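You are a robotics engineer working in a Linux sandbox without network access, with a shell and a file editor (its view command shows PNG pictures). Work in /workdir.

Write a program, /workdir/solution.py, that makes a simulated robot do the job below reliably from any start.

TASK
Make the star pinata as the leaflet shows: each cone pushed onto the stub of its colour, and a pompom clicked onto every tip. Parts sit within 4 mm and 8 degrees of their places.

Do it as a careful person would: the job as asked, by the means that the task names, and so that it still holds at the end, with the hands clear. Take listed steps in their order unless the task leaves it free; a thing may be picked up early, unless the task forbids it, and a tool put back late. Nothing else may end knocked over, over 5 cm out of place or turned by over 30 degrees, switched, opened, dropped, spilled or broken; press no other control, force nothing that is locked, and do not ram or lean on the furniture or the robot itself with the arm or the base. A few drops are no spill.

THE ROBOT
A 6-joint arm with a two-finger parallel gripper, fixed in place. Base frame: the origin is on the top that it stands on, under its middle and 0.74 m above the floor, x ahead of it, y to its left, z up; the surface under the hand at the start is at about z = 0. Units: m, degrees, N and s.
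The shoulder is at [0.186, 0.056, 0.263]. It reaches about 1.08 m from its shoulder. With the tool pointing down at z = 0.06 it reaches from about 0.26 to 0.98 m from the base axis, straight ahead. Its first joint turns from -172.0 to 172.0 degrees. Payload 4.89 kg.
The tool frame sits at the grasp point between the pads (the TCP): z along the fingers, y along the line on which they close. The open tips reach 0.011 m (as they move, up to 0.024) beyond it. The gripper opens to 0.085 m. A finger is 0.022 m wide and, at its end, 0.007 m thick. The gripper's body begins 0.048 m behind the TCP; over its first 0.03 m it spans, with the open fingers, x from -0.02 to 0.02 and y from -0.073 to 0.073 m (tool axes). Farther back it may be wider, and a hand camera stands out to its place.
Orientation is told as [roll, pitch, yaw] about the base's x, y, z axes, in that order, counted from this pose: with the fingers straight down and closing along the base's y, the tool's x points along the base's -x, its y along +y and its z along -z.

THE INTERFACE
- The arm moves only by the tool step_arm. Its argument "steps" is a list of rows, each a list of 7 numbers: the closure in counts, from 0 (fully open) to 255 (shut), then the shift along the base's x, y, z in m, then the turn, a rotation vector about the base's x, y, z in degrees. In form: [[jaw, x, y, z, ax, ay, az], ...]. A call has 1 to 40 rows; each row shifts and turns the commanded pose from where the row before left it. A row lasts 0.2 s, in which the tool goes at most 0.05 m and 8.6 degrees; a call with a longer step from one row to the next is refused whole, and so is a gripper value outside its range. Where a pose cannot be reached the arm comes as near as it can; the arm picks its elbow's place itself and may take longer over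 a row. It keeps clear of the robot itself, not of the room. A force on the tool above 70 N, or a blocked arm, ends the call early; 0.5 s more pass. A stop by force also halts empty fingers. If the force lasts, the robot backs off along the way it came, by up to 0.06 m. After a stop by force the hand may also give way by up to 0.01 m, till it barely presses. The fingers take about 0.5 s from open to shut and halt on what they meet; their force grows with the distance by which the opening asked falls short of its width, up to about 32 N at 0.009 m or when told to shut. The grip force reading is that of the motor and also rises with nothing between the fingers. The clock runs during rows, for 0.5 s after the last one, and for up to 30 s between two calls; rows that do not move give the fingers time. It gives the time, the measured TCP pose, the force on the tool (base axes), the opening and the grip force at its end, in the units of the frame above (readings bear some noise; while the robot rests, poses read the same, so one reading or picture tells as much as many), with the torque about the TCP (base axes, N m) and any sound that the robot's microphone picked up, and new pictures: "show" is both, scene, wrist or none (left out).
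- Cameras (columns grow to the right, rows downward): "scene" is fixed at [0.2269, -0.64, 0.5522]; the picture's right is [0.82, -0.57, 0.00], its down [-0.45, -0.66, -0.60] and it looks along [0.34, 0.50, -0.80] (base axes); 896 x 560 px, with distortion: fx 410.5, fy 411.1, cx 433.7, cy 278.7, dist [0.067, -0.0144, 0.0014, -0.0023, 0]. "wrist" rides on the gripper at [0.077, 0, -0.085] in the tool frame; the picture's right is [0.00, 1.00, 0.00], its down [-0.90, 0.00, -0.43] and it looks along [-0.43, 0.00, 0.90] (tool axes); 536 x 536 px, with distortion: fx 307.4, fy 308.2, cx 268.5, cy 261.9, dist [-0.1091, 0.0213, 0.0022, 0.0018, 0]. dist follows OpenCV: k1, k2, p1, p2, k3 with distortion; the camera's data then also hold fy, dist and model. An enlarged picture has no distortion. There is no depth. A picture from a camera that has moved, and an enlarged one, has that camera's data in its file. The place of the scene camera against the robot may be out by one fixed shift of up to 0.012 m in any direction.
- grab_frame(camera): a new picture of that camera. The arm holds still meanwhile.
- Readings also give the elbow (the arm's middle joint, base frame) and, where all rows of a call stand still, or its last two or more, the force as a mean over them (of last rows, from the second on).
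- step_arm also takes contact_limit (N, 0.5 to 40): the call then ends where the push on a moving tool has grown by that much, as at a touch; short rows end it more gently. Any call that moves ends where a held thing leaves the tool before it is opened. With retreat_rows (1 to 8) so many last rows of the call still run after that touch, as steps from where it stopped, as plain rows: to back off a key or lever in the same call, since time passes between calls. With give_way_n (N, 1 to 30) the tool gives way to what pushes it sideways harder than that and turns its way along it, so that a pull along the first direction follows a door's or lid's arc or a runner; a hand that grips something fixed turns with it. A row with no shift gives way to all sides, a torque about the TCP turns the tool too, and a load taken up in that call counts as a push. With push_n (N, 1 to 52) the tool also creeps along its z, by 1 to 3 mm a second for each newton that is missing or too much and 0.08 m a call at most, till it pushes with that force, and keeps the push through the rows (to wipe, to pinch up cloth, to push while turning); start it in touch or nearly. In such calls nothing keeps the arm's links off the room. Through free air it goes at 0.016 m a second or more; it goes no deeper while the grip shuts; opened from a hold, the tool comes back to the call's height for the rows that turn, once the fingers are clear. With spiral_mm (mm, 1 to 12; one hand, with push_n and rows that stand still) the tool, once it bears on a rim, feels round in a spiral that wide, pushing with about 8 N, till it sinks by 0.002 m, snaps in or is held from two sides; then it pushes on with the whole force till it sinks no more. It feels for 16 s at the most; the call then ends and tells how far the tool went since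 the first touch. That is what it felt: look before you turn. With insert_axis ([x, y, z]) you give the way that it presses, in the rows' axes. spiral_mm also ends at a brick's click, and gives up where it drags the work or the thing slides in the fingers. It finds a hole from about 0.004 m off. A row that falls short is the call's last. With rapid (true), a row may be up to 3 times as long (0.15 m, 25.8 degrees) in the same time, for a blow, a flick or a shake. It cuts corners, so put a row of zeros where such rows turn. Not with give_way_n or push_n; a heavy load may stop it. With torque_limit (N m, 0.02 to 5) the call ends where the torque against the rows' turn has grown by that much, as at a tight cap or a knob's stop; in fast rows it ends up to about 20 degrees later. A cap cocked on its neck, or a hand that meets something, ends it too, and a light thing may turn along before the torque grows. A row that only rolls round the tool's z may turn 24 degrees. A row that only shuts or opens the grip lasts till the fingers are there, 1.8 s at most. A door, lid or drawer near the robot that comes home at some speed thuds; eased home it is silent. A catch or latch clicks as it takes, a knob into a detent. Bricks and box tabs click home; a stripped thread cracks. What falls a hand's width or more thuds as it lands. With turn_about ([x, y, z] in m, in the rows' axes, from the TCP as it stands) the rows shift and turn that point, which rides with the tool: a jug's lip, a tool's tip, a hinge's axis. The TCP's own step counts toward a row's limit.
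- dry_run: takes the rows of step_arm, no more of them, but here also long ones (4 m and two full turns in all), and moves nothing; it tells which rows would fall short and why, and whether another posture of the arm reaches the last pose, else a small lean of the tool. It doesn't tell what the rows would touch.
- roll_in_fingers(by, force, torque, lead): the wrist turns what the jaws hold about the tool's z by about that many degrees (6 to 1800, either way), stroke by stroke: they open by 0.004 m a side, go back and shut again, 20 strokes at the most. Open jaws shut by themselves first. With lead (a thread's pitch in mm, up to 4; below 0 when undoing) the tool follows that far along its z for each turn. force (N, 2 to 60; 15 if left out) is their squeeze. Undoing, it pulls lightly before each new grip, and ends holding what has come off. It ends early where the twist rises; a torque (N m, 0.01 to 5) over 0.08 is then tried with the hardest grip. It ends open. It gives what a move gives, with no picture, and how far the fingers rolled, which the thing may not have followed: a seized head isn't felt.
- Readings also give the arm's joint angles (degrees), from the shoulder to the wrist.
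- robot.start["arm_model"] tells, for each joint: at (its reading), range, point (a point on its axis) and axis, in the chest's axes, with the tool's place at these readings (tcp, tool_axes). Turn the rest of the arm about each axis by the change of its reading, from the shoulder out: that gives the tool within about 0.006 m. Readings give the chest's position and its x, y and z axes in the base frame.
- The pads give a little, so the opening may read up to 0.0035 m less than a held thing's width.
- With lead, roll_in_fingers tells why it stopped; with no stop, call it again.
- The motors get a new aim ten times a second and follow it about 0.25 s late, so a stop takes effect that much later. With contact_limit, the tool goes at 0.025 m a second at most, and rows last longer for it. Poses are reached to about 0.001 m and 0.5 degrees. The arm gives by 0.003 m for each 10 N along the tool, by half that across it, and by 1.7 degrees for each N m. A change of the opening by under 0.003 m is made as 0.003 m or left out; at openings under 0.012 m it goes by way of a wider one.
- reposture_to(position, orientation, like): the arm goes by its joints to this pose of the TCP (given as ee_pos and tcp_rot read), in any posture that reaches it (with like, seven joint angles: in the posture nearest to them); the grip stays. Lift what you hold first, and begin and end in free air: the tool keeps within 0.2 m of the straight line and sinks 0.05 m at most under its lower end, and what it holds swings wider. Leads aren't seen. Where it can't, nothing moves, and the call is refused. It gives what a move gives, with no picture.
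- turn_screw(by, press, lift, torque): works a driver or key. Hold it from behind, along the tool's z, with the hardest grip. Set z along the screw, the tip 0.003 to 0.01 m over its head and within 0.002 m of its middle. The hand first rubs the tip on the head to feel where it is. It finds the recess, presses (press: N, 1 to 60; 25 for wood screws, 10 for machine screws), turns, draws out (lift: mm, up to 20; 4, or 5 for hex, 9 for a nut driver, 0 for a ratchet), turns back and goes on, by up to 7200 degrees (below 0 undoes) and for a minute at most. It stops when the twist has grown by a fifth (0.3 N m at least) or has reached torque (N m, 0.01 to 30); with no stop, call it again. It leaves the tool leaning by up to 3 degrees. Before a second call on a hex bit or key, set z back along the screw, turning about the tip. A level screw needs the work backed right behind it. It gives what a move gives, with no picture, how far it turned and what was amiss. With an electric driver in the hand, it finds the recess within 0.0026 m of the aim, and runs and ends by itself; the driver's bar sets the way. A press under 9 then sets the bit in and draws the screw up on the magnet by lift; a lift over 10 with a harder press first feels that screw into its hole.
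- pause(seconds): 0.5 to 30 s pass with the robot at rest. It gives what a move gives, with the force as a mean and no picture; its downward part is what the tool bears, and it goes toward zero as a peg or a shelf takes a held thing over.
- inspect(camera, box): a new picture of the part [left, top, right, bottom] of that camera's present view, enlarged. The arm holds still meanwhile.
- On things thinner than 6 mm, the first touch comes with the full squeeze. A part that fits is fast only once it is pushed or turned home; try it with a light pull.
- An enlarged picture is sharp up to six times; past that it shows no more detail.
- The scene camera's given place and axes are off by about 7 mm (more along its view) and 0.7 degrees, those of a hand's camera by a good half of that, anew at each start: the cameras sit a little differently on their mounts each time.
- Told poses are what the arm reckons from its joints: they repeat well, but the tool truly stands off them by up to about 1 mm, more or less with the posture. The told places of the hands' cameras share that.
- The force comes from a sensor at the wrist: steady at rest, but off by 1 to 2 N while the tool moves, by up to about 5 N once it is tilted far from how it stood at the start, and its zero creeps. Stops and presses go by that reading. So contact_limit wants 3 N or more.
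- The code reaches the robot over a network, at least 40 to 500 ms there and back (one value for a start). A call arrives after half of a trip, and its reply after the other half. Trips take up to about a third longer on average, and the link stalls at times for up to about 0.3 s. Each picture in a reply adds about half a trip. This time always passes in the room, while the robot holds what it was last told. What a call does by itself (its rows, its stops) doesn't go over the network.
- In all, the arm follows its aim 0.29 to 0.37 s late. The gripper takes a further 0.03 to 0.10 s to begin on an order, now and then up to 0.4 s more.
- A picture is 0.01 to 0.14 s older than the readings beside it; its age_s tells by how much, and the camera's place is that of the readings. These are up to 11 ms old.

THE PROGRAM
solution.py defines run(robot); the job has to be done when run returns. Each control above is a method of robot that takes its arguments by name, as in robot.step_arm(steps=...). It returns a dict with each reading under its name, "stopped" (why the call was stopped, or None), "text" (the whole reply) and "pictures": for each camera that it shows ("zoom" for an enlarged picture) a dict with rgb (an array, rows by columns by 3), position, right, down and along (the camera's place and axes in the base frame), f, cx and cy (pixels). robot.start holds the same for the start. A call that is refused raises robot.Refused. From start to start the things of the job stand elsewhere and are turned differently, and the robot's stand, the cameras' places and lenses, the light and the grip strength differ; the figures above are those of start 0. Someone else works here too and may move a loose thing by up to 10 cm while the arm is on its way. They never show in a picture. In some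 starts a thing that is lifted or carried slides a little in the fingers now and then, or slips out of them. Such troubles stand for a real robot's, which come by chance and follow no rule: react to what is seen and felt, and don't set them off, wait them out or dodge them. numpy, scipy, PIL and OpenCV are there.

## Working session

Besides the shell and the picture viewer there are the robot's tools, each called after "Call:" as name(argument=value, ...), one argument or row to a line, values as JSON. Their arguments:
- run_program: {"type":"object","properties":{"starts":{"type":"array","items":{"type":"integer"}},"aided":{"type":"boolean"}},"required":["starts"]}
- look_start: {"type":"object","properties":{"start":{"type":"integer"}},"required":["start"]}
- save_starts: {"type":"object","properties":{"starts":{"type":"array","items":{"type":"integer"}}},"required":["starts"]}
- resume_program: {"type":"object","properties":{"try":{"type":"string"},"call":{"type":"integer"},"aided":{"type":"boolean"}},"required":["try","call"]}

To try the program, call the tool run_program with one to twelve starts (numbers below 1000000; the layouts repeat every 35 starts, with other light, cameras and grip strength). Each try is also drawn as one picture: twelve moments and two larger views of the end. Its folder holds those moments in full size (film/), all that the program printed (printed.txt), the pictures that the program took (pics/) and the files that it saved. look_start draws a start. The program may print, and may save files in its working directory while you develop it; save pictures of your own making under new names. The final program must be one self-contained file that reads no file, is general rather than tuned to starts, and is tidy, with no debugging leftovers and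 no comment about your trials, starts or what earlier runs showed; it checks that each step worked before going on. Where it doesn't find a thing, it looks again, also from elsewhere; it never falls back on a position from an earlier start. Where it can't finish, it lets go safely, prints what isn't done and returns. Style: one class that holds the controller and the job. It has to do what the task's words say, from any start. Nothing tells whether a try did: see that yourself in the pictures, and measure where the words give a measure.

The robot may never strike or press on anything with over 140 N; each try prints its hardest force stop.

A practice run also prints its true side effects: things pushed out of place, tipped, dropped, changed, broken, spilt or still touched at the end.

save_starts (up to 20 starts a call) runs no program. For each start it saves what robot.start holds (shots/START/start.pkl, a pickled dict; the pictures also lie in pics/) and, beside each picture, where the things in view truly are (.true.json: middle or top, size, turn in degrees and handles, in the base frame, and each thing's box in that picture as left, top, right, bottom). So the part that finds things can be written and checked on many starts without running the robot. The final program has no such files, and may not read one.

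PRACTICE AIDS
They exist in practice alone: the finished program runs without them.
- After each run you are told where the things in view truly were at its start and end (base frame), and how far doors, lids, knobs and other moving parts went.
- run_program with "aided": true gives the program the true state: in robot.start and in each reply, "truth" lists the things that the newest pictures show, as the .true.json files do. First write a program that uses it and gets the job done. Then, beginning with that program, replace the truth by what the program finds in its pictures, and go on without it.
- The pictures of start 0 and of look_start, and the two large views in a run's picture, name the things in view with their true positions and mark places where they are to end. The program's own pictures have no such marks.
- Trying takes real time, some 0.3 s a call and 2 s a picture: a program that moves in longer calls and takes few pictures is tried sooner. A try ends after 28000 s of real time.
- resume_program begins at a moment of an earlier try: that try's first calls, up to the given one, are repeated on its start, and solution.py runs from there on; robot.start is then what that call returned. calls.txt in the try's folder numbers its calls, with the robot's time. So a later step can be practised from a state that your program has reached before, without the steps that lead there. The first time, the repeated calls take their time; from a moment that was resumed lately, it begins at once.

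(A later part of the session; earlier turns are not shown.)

```bash
cd /workdir; sed -n 910,1360p solution.py
```

```text
    """A step did not work out; it can be tried again."""


class Pinata:
    """The controller and the job."""

    def __init__(self, robot):
        self.robot, self.reading = robot, robot.start
        self.aim, self.opening = (self.tcp, self.axes), self.reading["gripper_width"]
        self.lens = robot.start["pictures"]["wrist"]
        self.mount, self.calibrated, self.table = np.zeros(6), False, 130 * TABLE_TINT
        self.ball = self.leaflet = self.held = self.lost = None
        self.loose, self.ground = [], []  # the parts on the table, and points known to lie on it
        self.trail, self.blocked = [], []  # the arm's last path, and postures in which it was stopped
        self.fitted, self.clicked, self.reseated = set(), set(), Counter()
        self.overshoot, self.swung, self.setbacks, self.sounds = 0.006, 0.0, 0, ""
        self.random = np.random.default_rng(0)

    # ------------------------------------------------------------------ the room

    def obstacles(self, skip=None):
        """The kit. As fallen parts may lie in a heap, the hand may brush loose parts after some setbacks."""
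        return kit_spheres(self.ball, self.fitted, self.loose, skip, 0.002 * max(self.setbacks - 2, 0))

    def clearance(self, q, opening, obstacles, load=None):
        """The least gap between the robot and the room for joint angles (n, 6); NaN counts as a clash.

        The fingers have to work close to things: they get an allowance, and count as clear of the table
        unless they all but touch it."""
        q, hand = np.atleast_2d(q), hand_spheres(opening)
        fingers, held = WRIST_END + np.flatnonzero(hand[:, 2] > -0.042), np.s_[WRIST_END + len(hand):]
        hand = hand if load is None else np.vstack([hand, load])
        gaps, valid = np.full(len(q), -1.0), np.flatnonzero(~np.isnan(q).any(1))
        for chunk in filter(len, np.array_split(valid, len(valid) // 200 + 1)):
            (points, radii), (tcp, axes) = arm_spheres(q[chunk]), arm_frames(q[chunk])[4:]
            points = np.concatenate([points, tcp[:, None] + hand[:, :3] @ axes.transpose(0, 2, 1)], 1)
            radii = np.concatenate([radii, hand[:, 3]])
            squares = ((points ** 2).sum(-1)[..., None] + (obstacles[:, :3] ** 2).sum(-1)
                       - 2 * points @ obstacles[:, :3].T)
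            kit = (np.sqrt(np.maximum(squares, 0)) - obstacles[:, 3]).min(-1) - radii
            kit[:, fingers] += 0.008
            paper = leaflet_distance(self.leaflet, points) - radii
            paper[:, 0], paper[:, 3:5] = 1.0, paper[:, 3:5] + (0.025, 0.012)  # free_shoulder sees to the shoulder
            table = points[..., 2] - radii
            table[:, fingers] = np.where(table[:, fingers] > 0.0005, 1.0, table[:, fingers] - 0.0005)
            table[:, held] = 1.0
            gaps[chunk] = np.minimum.reduce([kit, paper, table, gaps_to_robot(points, radii)]).min(1)
        return gaps

    # ------------------------------------------------------------------ moving

    @property
    def tcp(self):
        return np.array(self.reading["ee_pos"], float)

    @property
    def axes(self):
        return Rotation.from_euler("xyz", self.reading["tcp_rot"], degrees=True).as_matrix() @ TOOL_DOWN

    @property
    def joints(self):
        return np.delete(np.array(self.reading["joint angles"], float), 2)

    def load(self):
        """Spheres in the tool frame that cover what the fingers hold."""
        return None if self.held is None else part_spheres(self.held.kind, self.held.base, self.held.axis)

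    def fingers_hold(self, kind):
        return self.reading["grip_force"] > 1.2 and -0.004 < self.reading["gripper_width"] - GRIPS[kind].width < 0.009

    def note(self, reading):
        """Takes in a reply, and with it the sounds and whether the fingers still hold their part."""
        self.reading = reading
        self.sounds += str(reading.get("heard", ""))
        if self.held and not self.fingers_hold(self.held.kind):
            kind, self.held, self.lost, self.aim = self.held.kind, None, self.tcp, (self.tcp, self.axes)
            raise Setback(f"the {kind} has slipped from the fingers")

    def send(self, rows, **options):
        """Runs rows of (shift, turn). Returns whether all of them ran to their end."""
        jaw = int(np.clip(round(255 * (1 - self.opening / FULL_OPENING)), 0, 255))
        for first in range(0, len(rows), 40):
            batch = np.array(rows[first:first + 40], float)
            self.note(self.robot.step_arm(steps=[[jaw, *row] for row in batch.tolist()], **options))
            for row in batch:
                self.aim = (self.aim[0] + row[:3], turn_by(row[3:]) @ self.aim[1])
            if self.reading["stopped"] or any(words in self.reading["text"] for words in CUT_SHORT):
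                self.aim = (self.tcp, self.axes)
                return False
        return True

    @staticmethod
    def rows_through(poses, pace, swing):
        """Rows that lead through tool poses, at most pace (m) and swing (degrees) a row."""
        rows = []
        for (p0, r0), (p1, r1) in zip(poses, poses[1:]):
            shift, twist = p1 - p0, turn_between(r0, r1)
            count = int(max(1, np.ceil(np.linalg.norm(shift) / pace), np.ceil(np.linalg.norm(twist) / swing)))
            rows += [np.concatenate([shift, twist]) / count] * count
        return rows

    def glide(self, tcp, axes=None, pace=0.015, **options):
        """Moves the tool along a straight line."""
        goal = (np.asarray(tcp, float), self.aim[1] if axes is None else axes)
        return self.send(self.rows_through([self.aim, goal], pace, 6.0), **options)

    def settle(self, tcp, axes):
        """Moves along a straight line, then takes out what the joints' friction leaves of the way."""
        arrived = self.glide(tcp, axes)
        for _ in range(4):
            if not arrived or np.linalg.norm(tcp - self.tcp) < 0.0004:
                break
            arrived = self.glide(self.aim[0] + 0.8 * (tcp - self.tcp))
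        if not arrived:
            self.blocked.append(self.joints)
            raise Setback("the hand was stopped on its way in")

    def set_fingers(self, opening):
        self.opening = opening
        self.send([np.zeros(6)])

    def rest(self):
        """Lets the arm come to rest. Returns the force on the tool."""
        self.note(self.robot.pause(seconds=0.5))
        return np.array(self.reading["wrist_force"], float)

    @staticmethod
    def between(q0, q1, spacing=1.5):
        """Joint angles in even steps from one posture to another."""
        weights = np.array([1.0, 1.0, 0.8, 0.5, 0.5, 0.2])
        count = int(np.ceil(np.linalg.norm((q1 - q0) * weights) / spacing))
        return np.linspace(q0, q1, max(count, 1) + 1)

    def find_path(self, start, goal, opening, load, margin):
        """Joint waypoints that keep the margin from the room, but for what the two ends lack of it."""
        obstacles = self.obstacles()
        ends = np.array([start, goal])
        end_gaps = self.clearance(ends, opening, obstacles, load)
        end_places = arm_frames(ends)[4]

        def free(q0, q1):
            q = self.between(q0, q1)
            places = arm_frames(q)[4]
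            away = np.linalg.norm(places[:, None] - end_places, axis=-1)
            needed = np.minimum(margin, (end_gaps - 0.003 + 0.15 * away).min(1))
            floor = np.minimum(0.07, (end_places[:, 2] - 0.003 + 0.1 * away).min(1))
            return bool((places[:, 2] >= floor).all()
                        and (self.clearance(q[::4], opening, obstacles, load) >= needed[::4]).all()
                        and (self.clearance(q, opening, obstacles, load) >= needed).all())

        def roomy(q):
            return -80 < q[1] + q[2] - q[3] < 80 and self.clearance(q, opening, obstacles, load)[0] >= margin

        if free(start, goal):
            return [start, goal]
        trees = [self.retreats(start, free), self.retreats(goal, free)]
        for q in self.trail[::-1]:
            parent = next((k for k in range(len(trees[0]))[::-1] if free(trees[0][k][0], q)), None)
            trees[0] += [] if parent is None else [(q, parent)]
        link = self.link_trees(trees, free, roomy)
        return link and self.shortened(self.to_root(trees[0], link[0])[::-1] + self.to_root(trees[1], link[1]), free)

    @staticmethod
    def retreats(root, free):
        """A tree of (joint angles, index of the parent) that leads from a posture up and back."""
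        tree, (tcp, axes) = [(root, None)], arm_frames(root)[4:]
        for rise in (0.05, 0.1, 0.16, 0.24):
            for back in (0.0, 0.06):
                q = joint_angles(tcp + rise * UP - back * axes[:, 2], axes)
                if not np.isnan(q).any() and free(root, q):
                    tree.append((q, 0))
        return tree

    @staticmethod
    def to_root(tree, index):
        path = []
        while index is not None:
            q, index = tree[index]
            path.append(q)
        return path

    def link_trees(self, trees, free, roomy):
        """Grows two trees by random postures until they meet. Returns the indices at which they do, or None."""
        for i, j in sorted(np.ndindex(len(trees[0]), len(trees[1])), key=sum):
            if free(trees[0][i][0], trees[1][j][0]):
                return i, j
        roots = np.array([tree[0][0] for tree in trees])
        low, high = np.maximum(roots.min(0) - 45, JOINT_MIN), np.minimum(roots.max(0) + 45, JOINT_MAX)
        for q in filter(roomy, (self.random.uniform(low, high) for _ in range(1200))):
            link = []
            for tree in trees:
                nearest = np.argsort([np.abs(node - q)[:5].sum() for node, _ in tree])[:3]
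                parent = next((int(i) for i in nearest if free(tree[i][0], q)), None)
                if parent is not None:
                    tree.append((q, parent))
                    link.append(len(tree) - 1)
            if len(link) == 2:
                return link
        return None

    def shortened(self, path, free):
        """A path with its corners cut and without needless waypoints."""
        for _ in range(25):
            if len(path) < 3:
                break
            i, j = sorted(self.random.choice(len(path) - 1, 2, replace=False))
            a, b = (path[k] + self.random.random() * (path[k + 1] - path[k]) for k in (i, j))
            if free(a, b):
                path = path[:i + 1] + [a, b] + path[j + 1:]
        kept = [0]
        while kept[-1] < len(path) - 1:
            kept.append(next((j for j in range(len(path) - 1, kept[-1] + 1, -1) if free(path[kept[-1]], path[j])),
                             kept[-1] + 1))
        return [path[k] for k in kept]

    def travel(self, tcp, axes):
        """Takes the tool to a pose round all known obstacles."""
        goal = joint_angles(tcp, axes)
        if np.isnan(goal).any():
            raise Setback("a pose is out of reach")
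        opening, load = max(self.opening, self.reading["gripper_width"]), self.load()
        path = next(filter(None, (self.find_path(self.joints, goal, opening, load, margin)
                                  for margin in (0.025, 0.01, 0.003))), None)
        if path is None:
            raise Setback("there is no free way for the arm")
        self.aim, self.trail = (self.tcp, self.axes), path
        poses = [self.aim]
        for q0, q1 in zip(path, path[1:]):
            q = self.between(q0, q1, spacing=0.25)
            _, _, _, _, places, frames = arm_frames(q)
            pace = np.interp(self.clearance(q[::4], opening, self.obstacles(), load), [0.01, 0.08], [0.014, 0.04])
            pace = np.repeat(pace, 4)[:len(q) - 1]
            swing = np.degrees(Rotation.from_matrix(frames[1:] @ frames[:-1].transpose(0, 2, 1)).magnitude())
            cost = np.maximum.reduce([np.linalg.norm(np.diff(places, axis=0), axis=1) / pace, swing / 7.0,
                                      np.abs(np.diff(q, axis=0)).max(1) / 8.0])
            total = np.concatenate([[0.0], np.cumsum(cost)])
            marks = np.linspace(0, total[-1], int(np.ceil(total[-1])) + 1)[1:]
            for t in np.interp(marks, total, np.linspace(0, 1, len(q))):
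                poses.append(tuple(arm_frames(q0 + t * (q1 - q0))[4:]))
        if not self.send(self.rows_through(poses + [(tcp, axes)], 0.048, 8.4)):
            raise Setback("the arm was stopped on its way")

    # ------------------------------------------------------------------ choosing poses

    def ways(self, held, base, axis, moves, obstacles):
        """Tool poses that bring something in the tool frame to a place, with their least clearance over some moves.

        A move is a shift along the axis, a shift back along the fingers, and the opening."""
        tcp, axes = poses_for(held, base, axis)
        gaps = np.ones(len(tcp))
        for out, back, opening in moves:
            open_ways = gaps > 0
            q = joint_angles(tcp + out * axis - back * axes[..., 2], axes)[open_ways]
            for posture in self.blocked:
                q[np.abs(q - posture)[:, :5].max(1) < 8] = np.nan
            gaps[open_ways] = np.minimum(gaps[open_ways], self.clearance(q, opening, obstacles))
        return Record(tcp=tcp, axes=axes, gaps=gaps)

    def ways_to_pick(self, held, part, obstacles):
        grip = GRIPS[part.kind]
        moves = [(0, 0, grip.width)] + [(0, back, grip.open) for back in (0, 0.03, 0.06)]
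        ways = self.ways(held, part.base, part.axis, moves, obstacles)
        ways.gaps[:] = -1.0 if overhung(part, obstacles) else ways.gaps
        return ways

    def ways_to_fit(self, held, stub, ball, obstacles):
        grip, seat = GRIPS[held.kind], seat_of(ball, held.kind, stub)
        moves = [(-seat.depth, back, grip.open) for back in (0, 0.04)] + [(out, 0, grip.width) for out in (0.005, 0.03)]
        ways = self.ways(held, seat.end, seat.axis, moves, obstacles)
        ways.gaps[:] = ways.gaps if abs(held.lean) < STEEPEST_LEAN else -1.0
        return ways

    def ways_to_click(self, stub, ball, obstacles):
        """Tool poses in which the shut fingers touch the top of a pompom, with room to press or tap it."""
        pompom = star_part(ball, "pompom", stub)
        top = pompom.base + POMPOM_LENGTH * pompom.axis
        if stub == "pink":
            return self.ways(FINGER_TIPS, top, pompom.axis, [(out, 0, 0.0) for out in (-0.005, 0.03)], obstacles)
        moves = [(out, 0, 0.0) for out in (TAP_SWING, 0.03, -0.03)]
        return joined([self.ways(back, top, pompom.axis, moves, obstacles) for back in FINGER_BACKS])

    def ways_to_shift(self, goal):
        """Tool poses in which the fingers can take the ball to a goal: on its top stub as long as that is bare,
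        else astride a side cone."""
        ball, options = self.ball, []
        if self.top_is_bare():
            opening, rise = GRIPS["ball"].open, COLLAR_TOP + (("rosette", "pink") in self.fitted) * ROSETTE_HEIGHT
            holds = [(holding("ball", lean), "pink", ball.centre + rise * UP, UP) for lean in GRIPS["ball"].leans]
        else:
            opening, cones = ASTRIDE_OPENING, [star_part(ball, "cone", stub) for stub in STUB_BEARING]
            holds = [(holding("cone", 80), cone.stub, cone.base + 0.047 * cone.axis, cone.axis) for cone in cones]
        for held, stub, base, axis in holds:
            ways = self.ways(held, base, axis, [(0, back, opening) for back in (0.03, 0.06)], self.obstacles(skip=stub))
            ways.gaps[np.abs(ways.axes[:, 2, 1]) > 0.3] = -1.0
            former = joint_angles(ways.tcp, ways.axes)
            for place, back in [(place, 0.0) for place in places_between(ball, goal)] + [(goal, 0.04)]:
                tcp, axes = carried(ways.tcp - back * ways.axes[..., 2], ways.axes, ball, place)
                q = joint_angles(tcp, axes)
                q[(ways.gaps <= 0) | ~(np.abs(q - former).max(1) < 45)] = np.nan
                obstacles, former = kit_spheres(place, self.fitted, self.loose, stub), q
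                ways.gaps = np.minimum(ways.gaps, self.clearance(q, opening, obstacles))
            options.append(ways)
        return joined(options)

    def best_way(self, ways, least=TIGHT):
        """The pose with room to spare, an upright hand and little travel; after setbacks, not always the same."""
        if ways.gaps.max() < least:
            raise Setback("there is no room for the hand")
        q = np.nan_to_num(joint_angles(ways.tcp, ways.axes))
        merit = (np.minimum(ways.gaps, 0.035) - 0.02 * ways.axes[:, 2, 2] - 1e-5 * np.abs(q - self.joints).sum(1)
                 + self.random.normal(0, 0.002 * min(self.setbacks, 3), len(q)))
        best = np.argmax(np.where(ways.gaps >= least, merit, -np.inf))
        return ways.tcp[best], ways.axes[best]

    def done(self, kind, stub):
        return (kind, stub) in self.fitted and (kind != "pompom" or stub in self.clicked)

    def steps_left(self):
        """The leaflet's steps, each without what is done. A pompom that is yet to click comes before all else."""
        left = [[entry for entry in step if not self.done(*entry)] for step in STEPS]
        return [[entry for entry in step if entry in self.fitted] or step for step in left if step]

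    def top_is_bare(self):
        return ("cone", "pink") not in self.fitted

    def parts_for(self, kind, stub):
        return [part for part in self.loose if (part.kind, part.colour) == (kind, PART_COLOUR.get(kind, stub))]

    def room_to_pick(self, part, obstacles):
        return most_room(self.ways_to_pick(held, part, obstacles) for held in grips_for(part.kind))

    def pick_gaps(self, part, loose):
        """The clearance of each way to pick a part, with only some of the loose parts about."""
        obstacles = kit_spheres(self.ball, self.fitted, loose)
        return joined([self.ways_to_pick(held, part, obstacles) for held in grips_for(part.kind)]).gaps

    def swing_for(self, part):
        """How far the leaflet has to be turned back for the arm to pass it to a part, or None if that is no help."""
        leaflet, nothing, kit = self.leaflet, kit_spheres(None, set(), []), self.obstacles()[1:]
        best, most = None, self.room_to_pick(part, nothing) + 0.002
        for twist in np.arange(LEAFLET_SWING, self.swung + 3, -3.5)[::-1]:
            self.leaflet = swung_back(leaflet, self.swung, twist)
            if (leaflet_distance(self.leaflet, kit[:, :3]) - kit[:, 3]).min() < 0.005:
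                break
            room = self.room_to_pick(part, nothing)
            if room > most:
                best, most = twist, room
        self.leaflet = leaflet
        return best

    def room_to_fit(self, kind, stub, ball, obstacles):
        """The clearance that the hand has to put a part on the ball and, if it is a pompom, to click it."""
        room = most_room([self.ways_to_click(stub, ball, obstacles)]) if kind == "pompom" else ROOMY
        if room < 0 or (kind, stub) in self.fitted:
            return room
        return min(room, most_room(self.ways_to_fit(held, stub, ball, obstacles) for held in grips_for(kind)[:3]))

    def room_now(self, ball, hopeless=0.0):
        """The clearance that the hand would have in the easiest work of the present step, were the ball here."""
        best = hopeless
        for kind, stub in self.steps_left()[0]:
            parts = self.parts_for(kind, stub) if (kind, stub) not in self.fitted else []
            room = self.room_to_fit(kind, stub, ball, kit_spheres(ball, self.fitted, self.loose, stub))
            if parts and room > best:
                room = min(room, max(self.room_to_pick(part, kit_spheres(ball, self.fitted, self.loose, part))
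                                     for part in parts))
            best = max(best, room)
            if best >= ROOMY:
                break
        return best

    def room_ahead(self, ball, hopeless=0.0):
        """The least clearance that the hand would have in all the fitting that is left, were the ball here."""
        left, least = [entry for step in self.steps_left() for entry in step], ROOMY
        for kind, stub in sorted(left, key=lambda entry: (entry[0] != "pompom", -outwardness(ball, entry[1]))):
            drift = (kind == "pompom") * TAP_DRIFT * stub_end(ball, stub)[1] * (1, 1, 0)
            place = Record(centre=ball.centre + drift, bearing=ball.bearing)
            star = kit_spheres(place, WHOLE if kind == "pompom" else ARMS, [], stub)
            least = min(least, self.room_to_fit(kind, stub, place, star))
            if least <= hopeless:
                break
        return least

    def barring(self, goal, things):
        """Those of the loose parts, or the leaflet, that the ball would come too near on its way to a goal."""
        swept = np.array([kit_spheres(place, self.fitted, [])[1:] for place in places_between(self.ball, goal)])
        found = []
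        for thing in things:
            if thing is self.leaflet:
                gaps = leaflet_distance(thing, swept[..., :3])
            else:
                spheres = part_spheres(thing.kind, thing.base, thing.axis)
                gaps = (np.linalg.norm(swept[:, :, None, :3] - spheres[:, :3], axis=-1) - spheres[:, 3]).min(-1)
            gaps = (gaps - swept[..., 3]).min(1)
            if gaps.min() < min(0.012, gaps[0] - 0.002):
                found.append(thing)
        return found

    def other_spots(self):
        """Places on the table for the ball, first those that are near and have no loose part on the way."""
        spots = np.array([self.ball.centre * (1, 1, 0), *self.free_spots(self.ball.centre, 0.053)])
        costs = np.linalg.norm(spots - spots[0], axis=1)
        for part in self.loose:
            passing = np.linspace(spots[0], spots, 9)[1:, :, :2] - part.spot
            costs += 0.15 * (np.linalg.norm(passing, axis=-1).min(0) < 0.075 + RESTING[part.kind][1])
        return [Record(centre=spot + BALL_HEIGHT * UP, bearing=self.ball.bearing + twist)
                for spot in spots[np.argsort(costs)] for twist in (0, -10, 10, -20, 20, 30)]

    def other_bearings(self):
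        """Places of the ball turned on its spot, the least turned first."""
        return [Record(centre=self.ball.centre, bearing=self.ball.bearing + way * twist)
                for twist in range(20, 71, 10) for way in (1, -1)]

    def best_place(self, goals, room_at, least):
        """The first goal for the ball that is roomy, else the one with the most room beyond the least.

        Returns it with the ways to take the ball there, or None."""
        fixed = [self.leaflet] + [part for part in self.loose if self.room_to_pick(part, self.obstacles(part)) < TIGHT]
        best = None
        for goal in goals:
            room = room_at(goal, least)
            ways = room > least and not self.barring(goal, fixed) and self.ways_to_shift(goal)
            if ways and ways.gaps.max() >= TIGHT / 2:
                best, least = (goal, ways), room + 0.002
                if room >= ROOMY:
                    break
        return best

    def choose(self, step, only=None):
        """The stub of a step, the loose part and the grip that leave the most room to pick and to fit.

        Where no grip serves for both, it is one to pick with; the part then has to be taken anew elsewhere."""
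        kind, options = step[0][0], []
        stubs = [stub for _, stub in step if self.room_to_fit(kind, stub, self.ball, self.obstacles(stub)) >= TIGHT]
        for rank, held in enumerate(grips_for(kind)):
            picks = {}
            for stub in stubs:
                room = self.ways_to_fit(held, stub, self.ball, self.obstacles(stub)).gaps.max()
                for part in (part for part in self.parts_for(kind, stub) if only is None or part is only):
                    if id(part) not in picks:
                        picks[id(part)] = self.ways_to_pick(held, part, self.obstacles(part)).gaps.max()
                    if picks[id(part)] >= TIGHT:
                        merit = min(room if room >= TIGHT else picks[id(part)] - 9, picks[id(part)], 0.016)
                        options.append((merit - 0.002 * rank + 0.001 * part.score, stub, part, held))
            if options and max(option[0] for option in options) > ROOMY - 0.002 * rank:
                break
        if not options:
            raise Setback(f"no {kind} can be reached")
        return max(options, key=lambda option: option[0])[1:]

    # ------------------------------------------------------------------ looking
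```

```bash
cd /workdir; sed -n 1360,1720p solution.py
```

```text
    # ------------------------------------------------------------------ looking

    def picture(self, point=None, radius=0.0):
        """A view through the wrist camera, enlarged round a point if one is given."""
        self.rest()
        lens, size = self.lens, self.lens["rgb"].shape[0]
        matrix = np.array([[lens["f"], 0, lens["cx"]], [0, lens["fy"], lens["cy"]], [0, 0, 1]], float)
        distortion = np.array(lens["dist"], float)
        if point is None:
            shot = self.robot.grab_frame(camera="wrist")["pictures"]["wrist"]
            f = 0.92 * lens["f"]
            straight = np.array([[f, 0, lens["cx"]], [0, f, lens["cy"]], [0, 0, 1]], float)
            rgb = cv2.undistort(shot["rgb"], matrix, distortion, None, straight)
            white = np.full((size, size), 255, np.uint8)
            blind = grow(cv2.undistort(white, matrix, distortion, None, straight) < 255, 1)
        else:
            up, right, ahead = (self.axes.T @ (point - self.tcp) - CAMERA_PLACE) @ turn("y", -CAMERA_TILT)
            local = np.array([[right, -up, max(ahead, 0.02)]])
            pixel = cv2.projectPoints(local, np.zeros(3), np.zeros(3), matrix, distortion)[0].ravel()
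            half = int(np.clip(radius * lens["f"] / local[0, 2], size / 12 + 1, size / 2 - 1))
            x, y = (int(value) for value in np.clip(pixel, half, size - half))
            shot = self.robot.inspect(camera="wrist", box=[x - half, y - half, x + half, y + half])["pictures"]["zoom"]
            f, rgb = shot["f"], shot["rgb"]
            blind = np.zeros(rgb.shape[:2], bool)
        view = remounted(Record(rgb=rgb, f=f, centre=np.array([shot["cx"], shot["cy"]]), tool=(self.tcp, self.axes),
                                told=(np.array(shot["position"], float),
                                      np.column_stack([shot["right"], shot["down"], shot["along"]]))), self.mount)
        view.hand = blind | hidden_by_hand(view, self.reading["gripper_width"], 0.004 if point is None else 0.0015)
        view.blind = view.hand | (grow(silhouette(view, self.held_piece()), 0.02 * f) if self.held else False)
        view.table = table_colour(rgb, view.blind, self.table)
        if point is None:
            self.table = view.table
        smooth = cv2.GaussianBlur(rgb.astype(np.float32), (0, 0), 0.7)
        view.masks, view.hue = colour_masks(smooth, view.table)
        view.tone = np.sqrt(smooth)
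        return view

    def go_and_look(self, point, distance, bearings=(0,), tilts=(0,), rolls=range(0, 360, 20), unhidden=0.0):
        """Brings the camera to a distance from a point, seen from one of the bearings and tilts from the vertical.

        The star must not hide what lies within the radius 'unhidden' of the point."""
        b, t, r = (grid.ravel() for grid in np.meshgrid(bearings, tilts, rolls))
        squint = turn("x", 24 if self.held else 0) @ turn("y", CAMERA_TILT - 13)  # past the fingers and their part
        axes = turn("z", b) @ turn("y", t) @ turn("z", r - b) @ squint @ TOOL_DOWN
        tcp = point + distance * direction(b, 90 - t) - axes @ CAMERA_PLACE
        q = joint_angles(tcp, axes)
        gaps = self.clearance(q, self.opening, self.obstacles(), self.load())
        if unhidden:
            star = kit_spheres(self.ball, self.fitted, []) - (*point, 0)
            ahead = np.maximum(direction(b, 90 - t) @ star[:, :3].T, 0)
            gaps[((star[:, :3] ** 2).sum(1) - ahead ** 2 < (star[:, 3] + unhidden) ** 2).any(1)] = -1.0
        if gaps.max() < 0.02:
            return False
        cost = (np.abs(np.nan_to_num(q) - self.joints).sum(1) + 20 * t
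                + self.random.normal(0, 15 * self.setbacks, len(q)))
        best = np.argmin(np.where(gaps >= 0.02, cost, np.inf))
        try:
            self.travel(tcp[best], axes[best])
        except Setback:
            return False
        return True

    def look_down_on(self, point, distance, radius=0.0):
        """Brings the camera over a point, or as nearly over it as the arm can. If the point is that of a thing with
        a radius, it looks past the star where there is a way to."""
        for unhidden in sorted({radius, 0.0}, reverse=True):
            for farther, tilts in ((0.0, (0,)), (0.0, (10, 20, 30)), (0.12, (0, 15, 30, 45))):
                bearings = range(0, 360, 45) if any(tilts) else (0,)
                if self.go_and_look(point, distance + farther, bearings, tilts, unhidden=unhidden):
                    return
        raise Setback("the camera cannot get a view")

    def furniture(self):
        """The pieces that are no part of the kit."""
        plate = piece("plate", None, PLATE_MIDDLE, np.eye(3))
        return [plate] + (plain(leaflet_pieces(self.leaflet)) if self.leaflet else [])

    def surroundings(self):
        """All that may hide a loose part."""
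        return self.furniture() + (plain(ball_pieces(self.ball, self.fitted)) if self.ball else [])

    def wanted(self):
        """The (kind, colour) of each part that is still to be fitted."""
        return [(kind, PART_COLOUR.get(kind, stub)) for step in STEPS for kind, stub in step
                if (kind, stub) not in self.fitted]

    def missing(self):
        """The (kind, colour) of each wanted part whose place is not known."""
        return list((Counter(self.wanted()) - Counter((part.kind, part.colour) for part in self.loose)).elements())

    def inland(self, spots):
        """How far spots lie within the part of the table that things have been seen to stand on."""
        if not self.ground:
            return np.full(len(spots), -np.inf)
        hull = cv2.convexHull(1000 * np.array(self.ground, np.float32))
        return np.array([cv2.pointPolygonTest(hull, 1000 * spot[:2], True) for spot in spots]) / 1000

    def take_stock(self, view):
        """Brings the list of loose parts up to date with a picture."""
        others = self.surroundings()
        hidden = view.blind | np.any([silhouette(view, solid) for solid in others], 0)
        self.loose = [part for part in self.loose if not gone(view, part, hidden)]
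        for part in find_parts(view, sorted(set(self.wanted())), others, self.calibrated):
            if part.posture != "upright" and self.inland([part.spot])[0] < -0.1:
                continue
            part.range = np.linalg.norm(part.base - view.eye)
            same = [old for old in self.loose if np.linalg.norm(old.spot - part.spot)
                    < 0.85 * (RESTING[old.kind][1] + RESTING[part.kind][1])]
            if any(old.kind == "pompom" and old.posture != "upright" and np.linalg.norm(old.spot - part.spot) < 0.01
                   for old in same):
                continue  # how it lies was learnt from closer up
            if not same or part.score - part.range > max(old.score - old.range for old in same) - 0.1:
                self.loose = [old for old in self.loose if not any(old is other for other in same)] + [part]

    def survey(self, enough, distance, start=None):
        """Looks the table over, outward from a point or from the middle of what is known, until enough() says so."""
        grid = np.mgrid[-1:1:distance / 2, -1:1:distance / 2].reshape(2, -1).T + self.random.uniform(0, distance / 2, 2)
        spots = [SHOULDER * (1, 1, 0) + (*spot, 0) for spot in grid
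                 if 0.28 < np.linalg.norm(spot) < 0.98 and abs(bearing_of(spot)) < 150]
        views = []
        while spots and not (views and enough(views)):
            known = np.array([part.base for part in self.loose] + [self.ball.centre if self.ball else self.tcp])
            known[:, 2] = 0.0
            middle = known.mean(0) if start is None else start
            costs = [np.linalg.norm(spot - middle) if not self.ball or max(
                self.inland([spot])[0], -np.linalg.norm(known - spot, axis=1).min()) > -0.4 * distance else np.inf
                for spot in spots]
            if min(costs) == np.inf:
                break
            if self.go_and_look(spots.pop(int(np.argmin(costs))), distance, range(0, 360, 45), (0, 12, 24)):
                view = self.picture()
                view.ball = find_ball(view, self.fitted, self.furniture())
                if view.ball and not (self.ball and np.linalg.norm(view.ball.centre - self.ball.centre) < 0.025):
                    self.ball = view.ball
                self.take_stock(view)
                views.append(view)
        return views

    def look_round(self):
        """Looks for the leaflet without swinging the arm round, as the shoulder might brush it."""
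        self.glide(self.tcp + max(0.0, 0.42 - self.tcp[2]) * UP, pace=0.03)
        views, swivel = [], self.joints[0]
        for pan in (55, 90, 125):
            self.travel(*arm_frames([swivel, -15, 85, 65, pan, 0])[4:])
            views.append(self.picture())
            self.ball = self.ball or find_ball(views[-1], self.fitted, self.furniture())
        return self.ball and find_leaflet(views, self.ball, self.surroundings())

    def swing_leaflet(self, leaflet, twist):
        """Turns the leaflet's near end back, out of the arm's way. It has to be found anew afterwards."""
        edge, axes = top_edge(leaflet)
        self.leaflet, self.opening = leaflet, 0.05
        try:
            self.travel(edge - 0.07 * axes[:, 2], axes)
            self.settle(edge, axes)
            self.set_fingers(0.0)
            goal, self.swung = swung_back(leaflet, self.swung, twist), twist
            self.send(self.rows_through([self.aim, top_edge(goal)], 0.003, 1.0), contact_limit=25.0)
        finally:
            self.leaflet = None
            self.let_go(0.05)
            self.glide(self.aim[0] + 0.1 * UP)

    def free_shoulder(self):
        """Sees to it that the leaflet stands outside the sweep of the shoulder."""
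        leaflet = self.look_round()
        if not leaflet or leaflet.share < 0.45:
            return
        for twist in np.linspace(0, LEAFLET_SWING / 3, 6):
            edge, axes = top_edge(swung_back(leaflet, 0.0, twist))
            if np.linalg.norm(edge + LEAFLET_WIDTH / 2 * axes[:, 0] - SHOULDER) > SHOULDER_SWEEP:
                break
        if twist:
            self.swing_leaflet(leaflet, twist)

    def find_room(self):
        """Finds the ball, the leaflet and the parts."""
        def all_found(views):
            return (len(views) >= 5 and self.ball and not self.missing()
                    and find_leaflet(views, self.ball, self.surroundings()))

        if not self.setbacks and not self.calibrated:
            self.free_shoulder()
        self.opening = FULL_OPENING
        views = self.survey(all_found, 0.62)
        leaflet = self.ball and find_leaflet(views[:8], self.ball, self.surroundings())
        for side in (-50, 50) if leaflet else ():
            if self.go_and_look(leaflet.foot + turn("z", leaflet.bearing) @ (0, 0.07, 0.13), 0.5,
                                leaflet.bearing - 90 + np.array([0.4, 0.7, 1, 1.5]) * side, (25, 35, 45)):
                views.append(self.picture())
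        leaflet = leaflet and find_leaflet(views[-2:], self.ball, self.surroundings())
        if not leaflet or leaflet.share < 0.35 - 0.05 * self.setbacks:
            raise Setback("the ball or the leaflet is not to be seen")
        self.leaflet = leaflet
        self.loose = [part for part in self.loose if leaflet_distance(leaflet, part.base) > 0.005]
        corners = self.leaflet.foot + [(-0.2, 0, 0), (0.2, 0, 0), (0, 0.15, 0)] @ turn("z", self.leaflet.bearing).T
        self.ground += [point[:2] for point in (*corners, *(self.ball.centre + 0.053 * direction(range(0, 360, 30))))]
        for part in sorted(self.loose, key=lambda part: np.linalg.norm(part.base - self.ball.centre)):
            if part.posture == "upright" and self.inland([part.spot])[0] > -0.25:
                self.ground += [part.spot + step[:2] for step in 0.02 * direction(range(0, 360, 90))]

    def calibrate(self):
        """Learns from pictures of the ball how the camera sits on its mount."""
        self.look_at_ball()
        views, facing = [], bearing_of(self.ball.centre - SHOULDER)
        for distance, bearing, tilt, roll, aside in MOUNT_VIEWS:
            spread = np.array([0, 20, -20, 40, -40])
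            if self.go_and_look(self.ball.centre + aside * direction(facing + roll + 90), distance,
                                facing + bearing + spread, (tilt, tilt + 8), facing + roll + spread):
                views.append(self.picture(self.ball.centre, 0.1))
        if len(views) < 5:
            raise Setback("the ball cannot be seen from enough sides")
        mount, ball, _ = fit_mount(views, self.ball, self.furniture())
        if min(refit_ball([remounted(view, mount)], ball, self.fitted, [], (0.003, 0.0015))[1] for view in views) < 0.5:
            raise Setback("the pictures of the ball disagree")
        self.mount, self.ball, self.calibrated = mount, ball, True

    def look_at_ball(self):
        """Measures the ball from above, and the loose parts round it."""
        for _ in range(3):
            self.look_down_on(self.ball.centre, 0.52 if self.fitted else 0.44)
            view, former = self.picture(), self.ball
            self.ball = find_ball(view, self.fitted, self.furniture()) or former
            if self.ball is former:
                self.survey(lambda views: views[-1].ball, 0.5, former.centre)
            elif np.linalg.norm(self.ball.centre - former.centre) < 0.04:
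                close = self.picture(self.ball.centre, 0.19 if self.fitted else 0.1)
                self.ball, _ = refit_ball([close], self.ball, self.fitted, self.furniture(), (0.004, 0.002, 0.0015))
                self.take_stock(view)
                return close
        raise Setback("the ball is not to be seen")

    # ------------------------------------------------------------------ handling

    def held_piece(self):
        tcp, axes = self.tcp, self.axes
        return piece(self.held.kind, self.held.colour, tcp + axes @ self.held.base,
                     frame_along(axes @ self.held.axis, SLANT))

    def look_again(self, part):
        """A loose part as fresh pictures from above show it."""
        length, radius, _ = RESTING[part.kind]
        self.look_down_on(part.base + 0.35 * length * part.axis, 0.36, radius)
        self.take_stock(self.picture())
        for other in self.loose:
            if (other.kind, other.colour) == (part.kind, part.colour) and np.linalg.norm(other.spot - part.spot) < 0.03:
                if other.kind == "pompom":
                    vars(other).update(vars(examine(self.picture(other.base, 0.03), other, self.surroundings())))
                return other
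        self.lost = part.base
        raise Setback(f"the {part.kind} is not where it was")

    def pick(self, part, held, stub=None):
        """Takes a loose part off the table, for a stub or only to move it."""
        grip, (length, radius, _) = GRIPS[part.kind], RESTING[part.kind]
        tcp, axes = self.best_way(self.ways_to_pick(held, part, self.obstacles(part)))
        self.opening = grip.open
        self.travel(tcp - 0.06 * axes[:, 2], axes)
        view = self.picture(part.base + 0.4 * length * part.axis, max(0.6 * length, radius) + 0.015)
        seen, share = refit([view], part, self.surroundings(), CLOSE_UP)
        others = [other for other in self.loose if other is not part]
        if share < 0.45 or np.linalg.norm(seen.spot - part.spot) > 0.012 or angle_between(seen.axis, part.axis) > 12:
            self.loose, self.lost = others, part.base
            raise Setback(f"the {part.kind} is not where it was")
        twist = turn("z", seen.bearing - part.bearing if part.posture == "lying" else 0.0)
        tcp, axes = seen.base + twist @ (tcp - part.base), twist @ axes
        self.glide(tcp - 0.06 * axes[:, 2], axes)
        zero = self.rest()
        try:
            self.settle(tcp, axes)
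            if np.linalg.norm(self.rest() - zero) > 2.5 + 0.5 * self.setbacks:
                raise Setback("a finger has come down on something")
            self.set_fingers(grip.shut)
            if not self.fingers_hold(part.kind):
                raise Setback(f"the fingers have missed the {part.kind}")
        except Setback:
            self.let_go(grip.open)
            raise
        self.loose = others
        self.held = Record(kind=part.kind, colour=part.colour, lean=held.lean, stub=stub, tries=0,
                           axis=unit(self.axes.T @ seen.axis * (1, 0, 1)),
                           base=self.axes.T @ (seen.base - self.tcp) * (1, 0, 1))
        self.glide(self.aim[0] + 0.02 * UP)

    def let_go(self, opening):
        """Opens the fingers and draws them back."""
        self.held = None
        self.set_fingers(opening)
        self.glide(self.aim[0] - 0.04 * self.aim[1][:, 2], pace=0.008)

    def measure_held(self):
        """Sees how the part lies in the fingers."""
        held, (length, radius, _) = self.held, RESTING[self.held.kind]
        solid = self.held_piece()
        view = self.picture(solid.origin + 0.5 * length * solid.axes[:, 2], max(0.35 * length, radius) + 0.008)
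        view.blind = view.hand
        if held.kind == "pompom":
            solid, clearness = centre_pompom(view, solid, 0.005)
            seen = clearness > 0.13
        else:
            known, pivot = solid, solid.origin + min(0.014, length / 2) * solid.axes[:, 2]
            solid, share = fit_piece([view], known, pivot, [], (0.003, 0.0005, 6.0 if held.kind == "cone" else 0.3),
                                     (0.005, 0.0025, 0.0012))
            if held.kind == "cone" and share < 0.8:  # before a ground of its own colour, only trim what is known
                solid, _ = fit_piece([view], known, pivot, [], (0.001, 0.0005, 0.5), (0.0015, 0.0012))
            seen = share > 0.35
        if not seen:
            held.tries = HELD_TRIES
            raise Setback(f"the {held.kind} does not lie in the fingers as it should")
        held.base, held.axis = self.axes.T @ (solid.origin - self.tcp), self.axes.T @ solid.axes[:, 2]

    def free_spots(self, near, room):
        """Points of the table that have room round them, the nearest to a point first."""
        spots = near * (1, 1, 0) + np.pad(np.mgrid[-0.3:0.31:0.02, -0.3:0.31:0.02].reshape(2, -1).T, ((0, 0), (0, 1)))
        spots = spots[(self.inland(spots) > room - 0.008) & (leaflet_distance(self.leaflet, spots) > room)]
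        return spots[np.argsort(np.linalg.norm(spots - near * (1, 1, 0), axis=1))]

    def set_down(self, suits=lambda part: True):
        """Stands the held part on a near spot that suits, clear of the star and easy to pick from."""
        held, obstacles, spots = self.held, self.obstacles(), self.free_spots(self.tcp, 0.04)[::2]
        star = kit_spheres(self.ball, WHOLE, self.loose)
        gaps = (np.linalg.norm(spots[:, None, :2] - star[:, :2], axis=-1) - star[:, 3]).min(1)
        strain = np.maximum(np.abs(np.linalg.norm((spots - SHOULDER)[:, :2], axis=1) - 0.57) - 0.2, 0)
        costs = np.linalg.norm(spots - self.tcp, axis=1) + 2 * strain - 3 * np.minimum(gaps, 0.09)
        upright = abs(held.lean) < STEEPEST_LEAN
        poses, room = ([("upright", 0)], ROOMY) if upright else ([("lying", b) for b in range(0, 360, 60)], 0.008)
        for part in (resting(held.kind, held.colour, spot, *pose)
                     for spot in spots[gaps > 0.04][np.argsort(costs[gaps > 0.04])] for pose in poses):
            ways = self.ways_to_pick(held, part, obstacles)
            if (ways.gaps.max() > 0.008 and suits(part) and most_room(
                    self.ways_to_pick(grip, part, star) for grip in grips_for(held.kind)[:3]) >= room):
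                break
        else:
            raise Setback(f"there is no spot to set the {held.kind} down")
        tcp, axes = self.best_way(ways)
        self.travel(tcp + 0.03 * UP, axes)
        self.glide(tcp - 0.001 * UP, axes, pace=0.002, contact_limit=4.0)
        self.let_go(GRIPS[held.kind].open)
        part.score, part.range = 0.0, 1.0
        self.loose.append(part)

    def sight_poses(self, tcp, axes, seat):
        """Two places near the pose of fitting from which the camera sees a seat from either side."""
        out, side, bearing = (grid.reshape(-1, 1) for grid in np.meshgrid(
            (0.02, 0.04, 0.06, 0.09), (0.04, 0.06, 0.08, 0.1), np.arange(0, 360, 20)))
        places = tcp + out * seat.axis + side * direction(bearing[:, 0]) @ level_frame(seat.axis).T
        spheres = np.vstack([hand_spheres(self.reading["gripper_width"]), self.load()])
        fine = np.all([in_sight((seat.end - depth * seat.axis - places) @ axes, seat.radius, spheres)
                       for depth in (0.0, 0.015)], 0)
        q = joint_angles(places, np.broadcast_to(axes, (len(places), 3, 3)))
        fine[fine] = self.clearance(q[fine], self.opening, self.obstacles(), self.load()) > 0.008
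        places = places[fine]
        lines = places + axes @ CAMERA_PLACE - seat.end
        slant = np.degrees(np.arccos(unit(lines) @ seat.axis))
        single = np.minimum(slant, 28) - 100 * np.linalg.norm(lines, axis=1)
        apart = np.degrees(np.arccos(np.clip(unit(lines) @ unit(lines).T, -1, 1)))
        if not len(places) or apart.max() < 15:
            raise Setback("the camera cannot get a view")
        pair = np.argmax(np.where(apart >= 15, np.minimum(apart, 50) + single + single[:, None], -np.inf))
        return sorted(places[list(divmod(pair, len(places)))], key=lambda place: np.linalg.norm(place - self.tcp))
```

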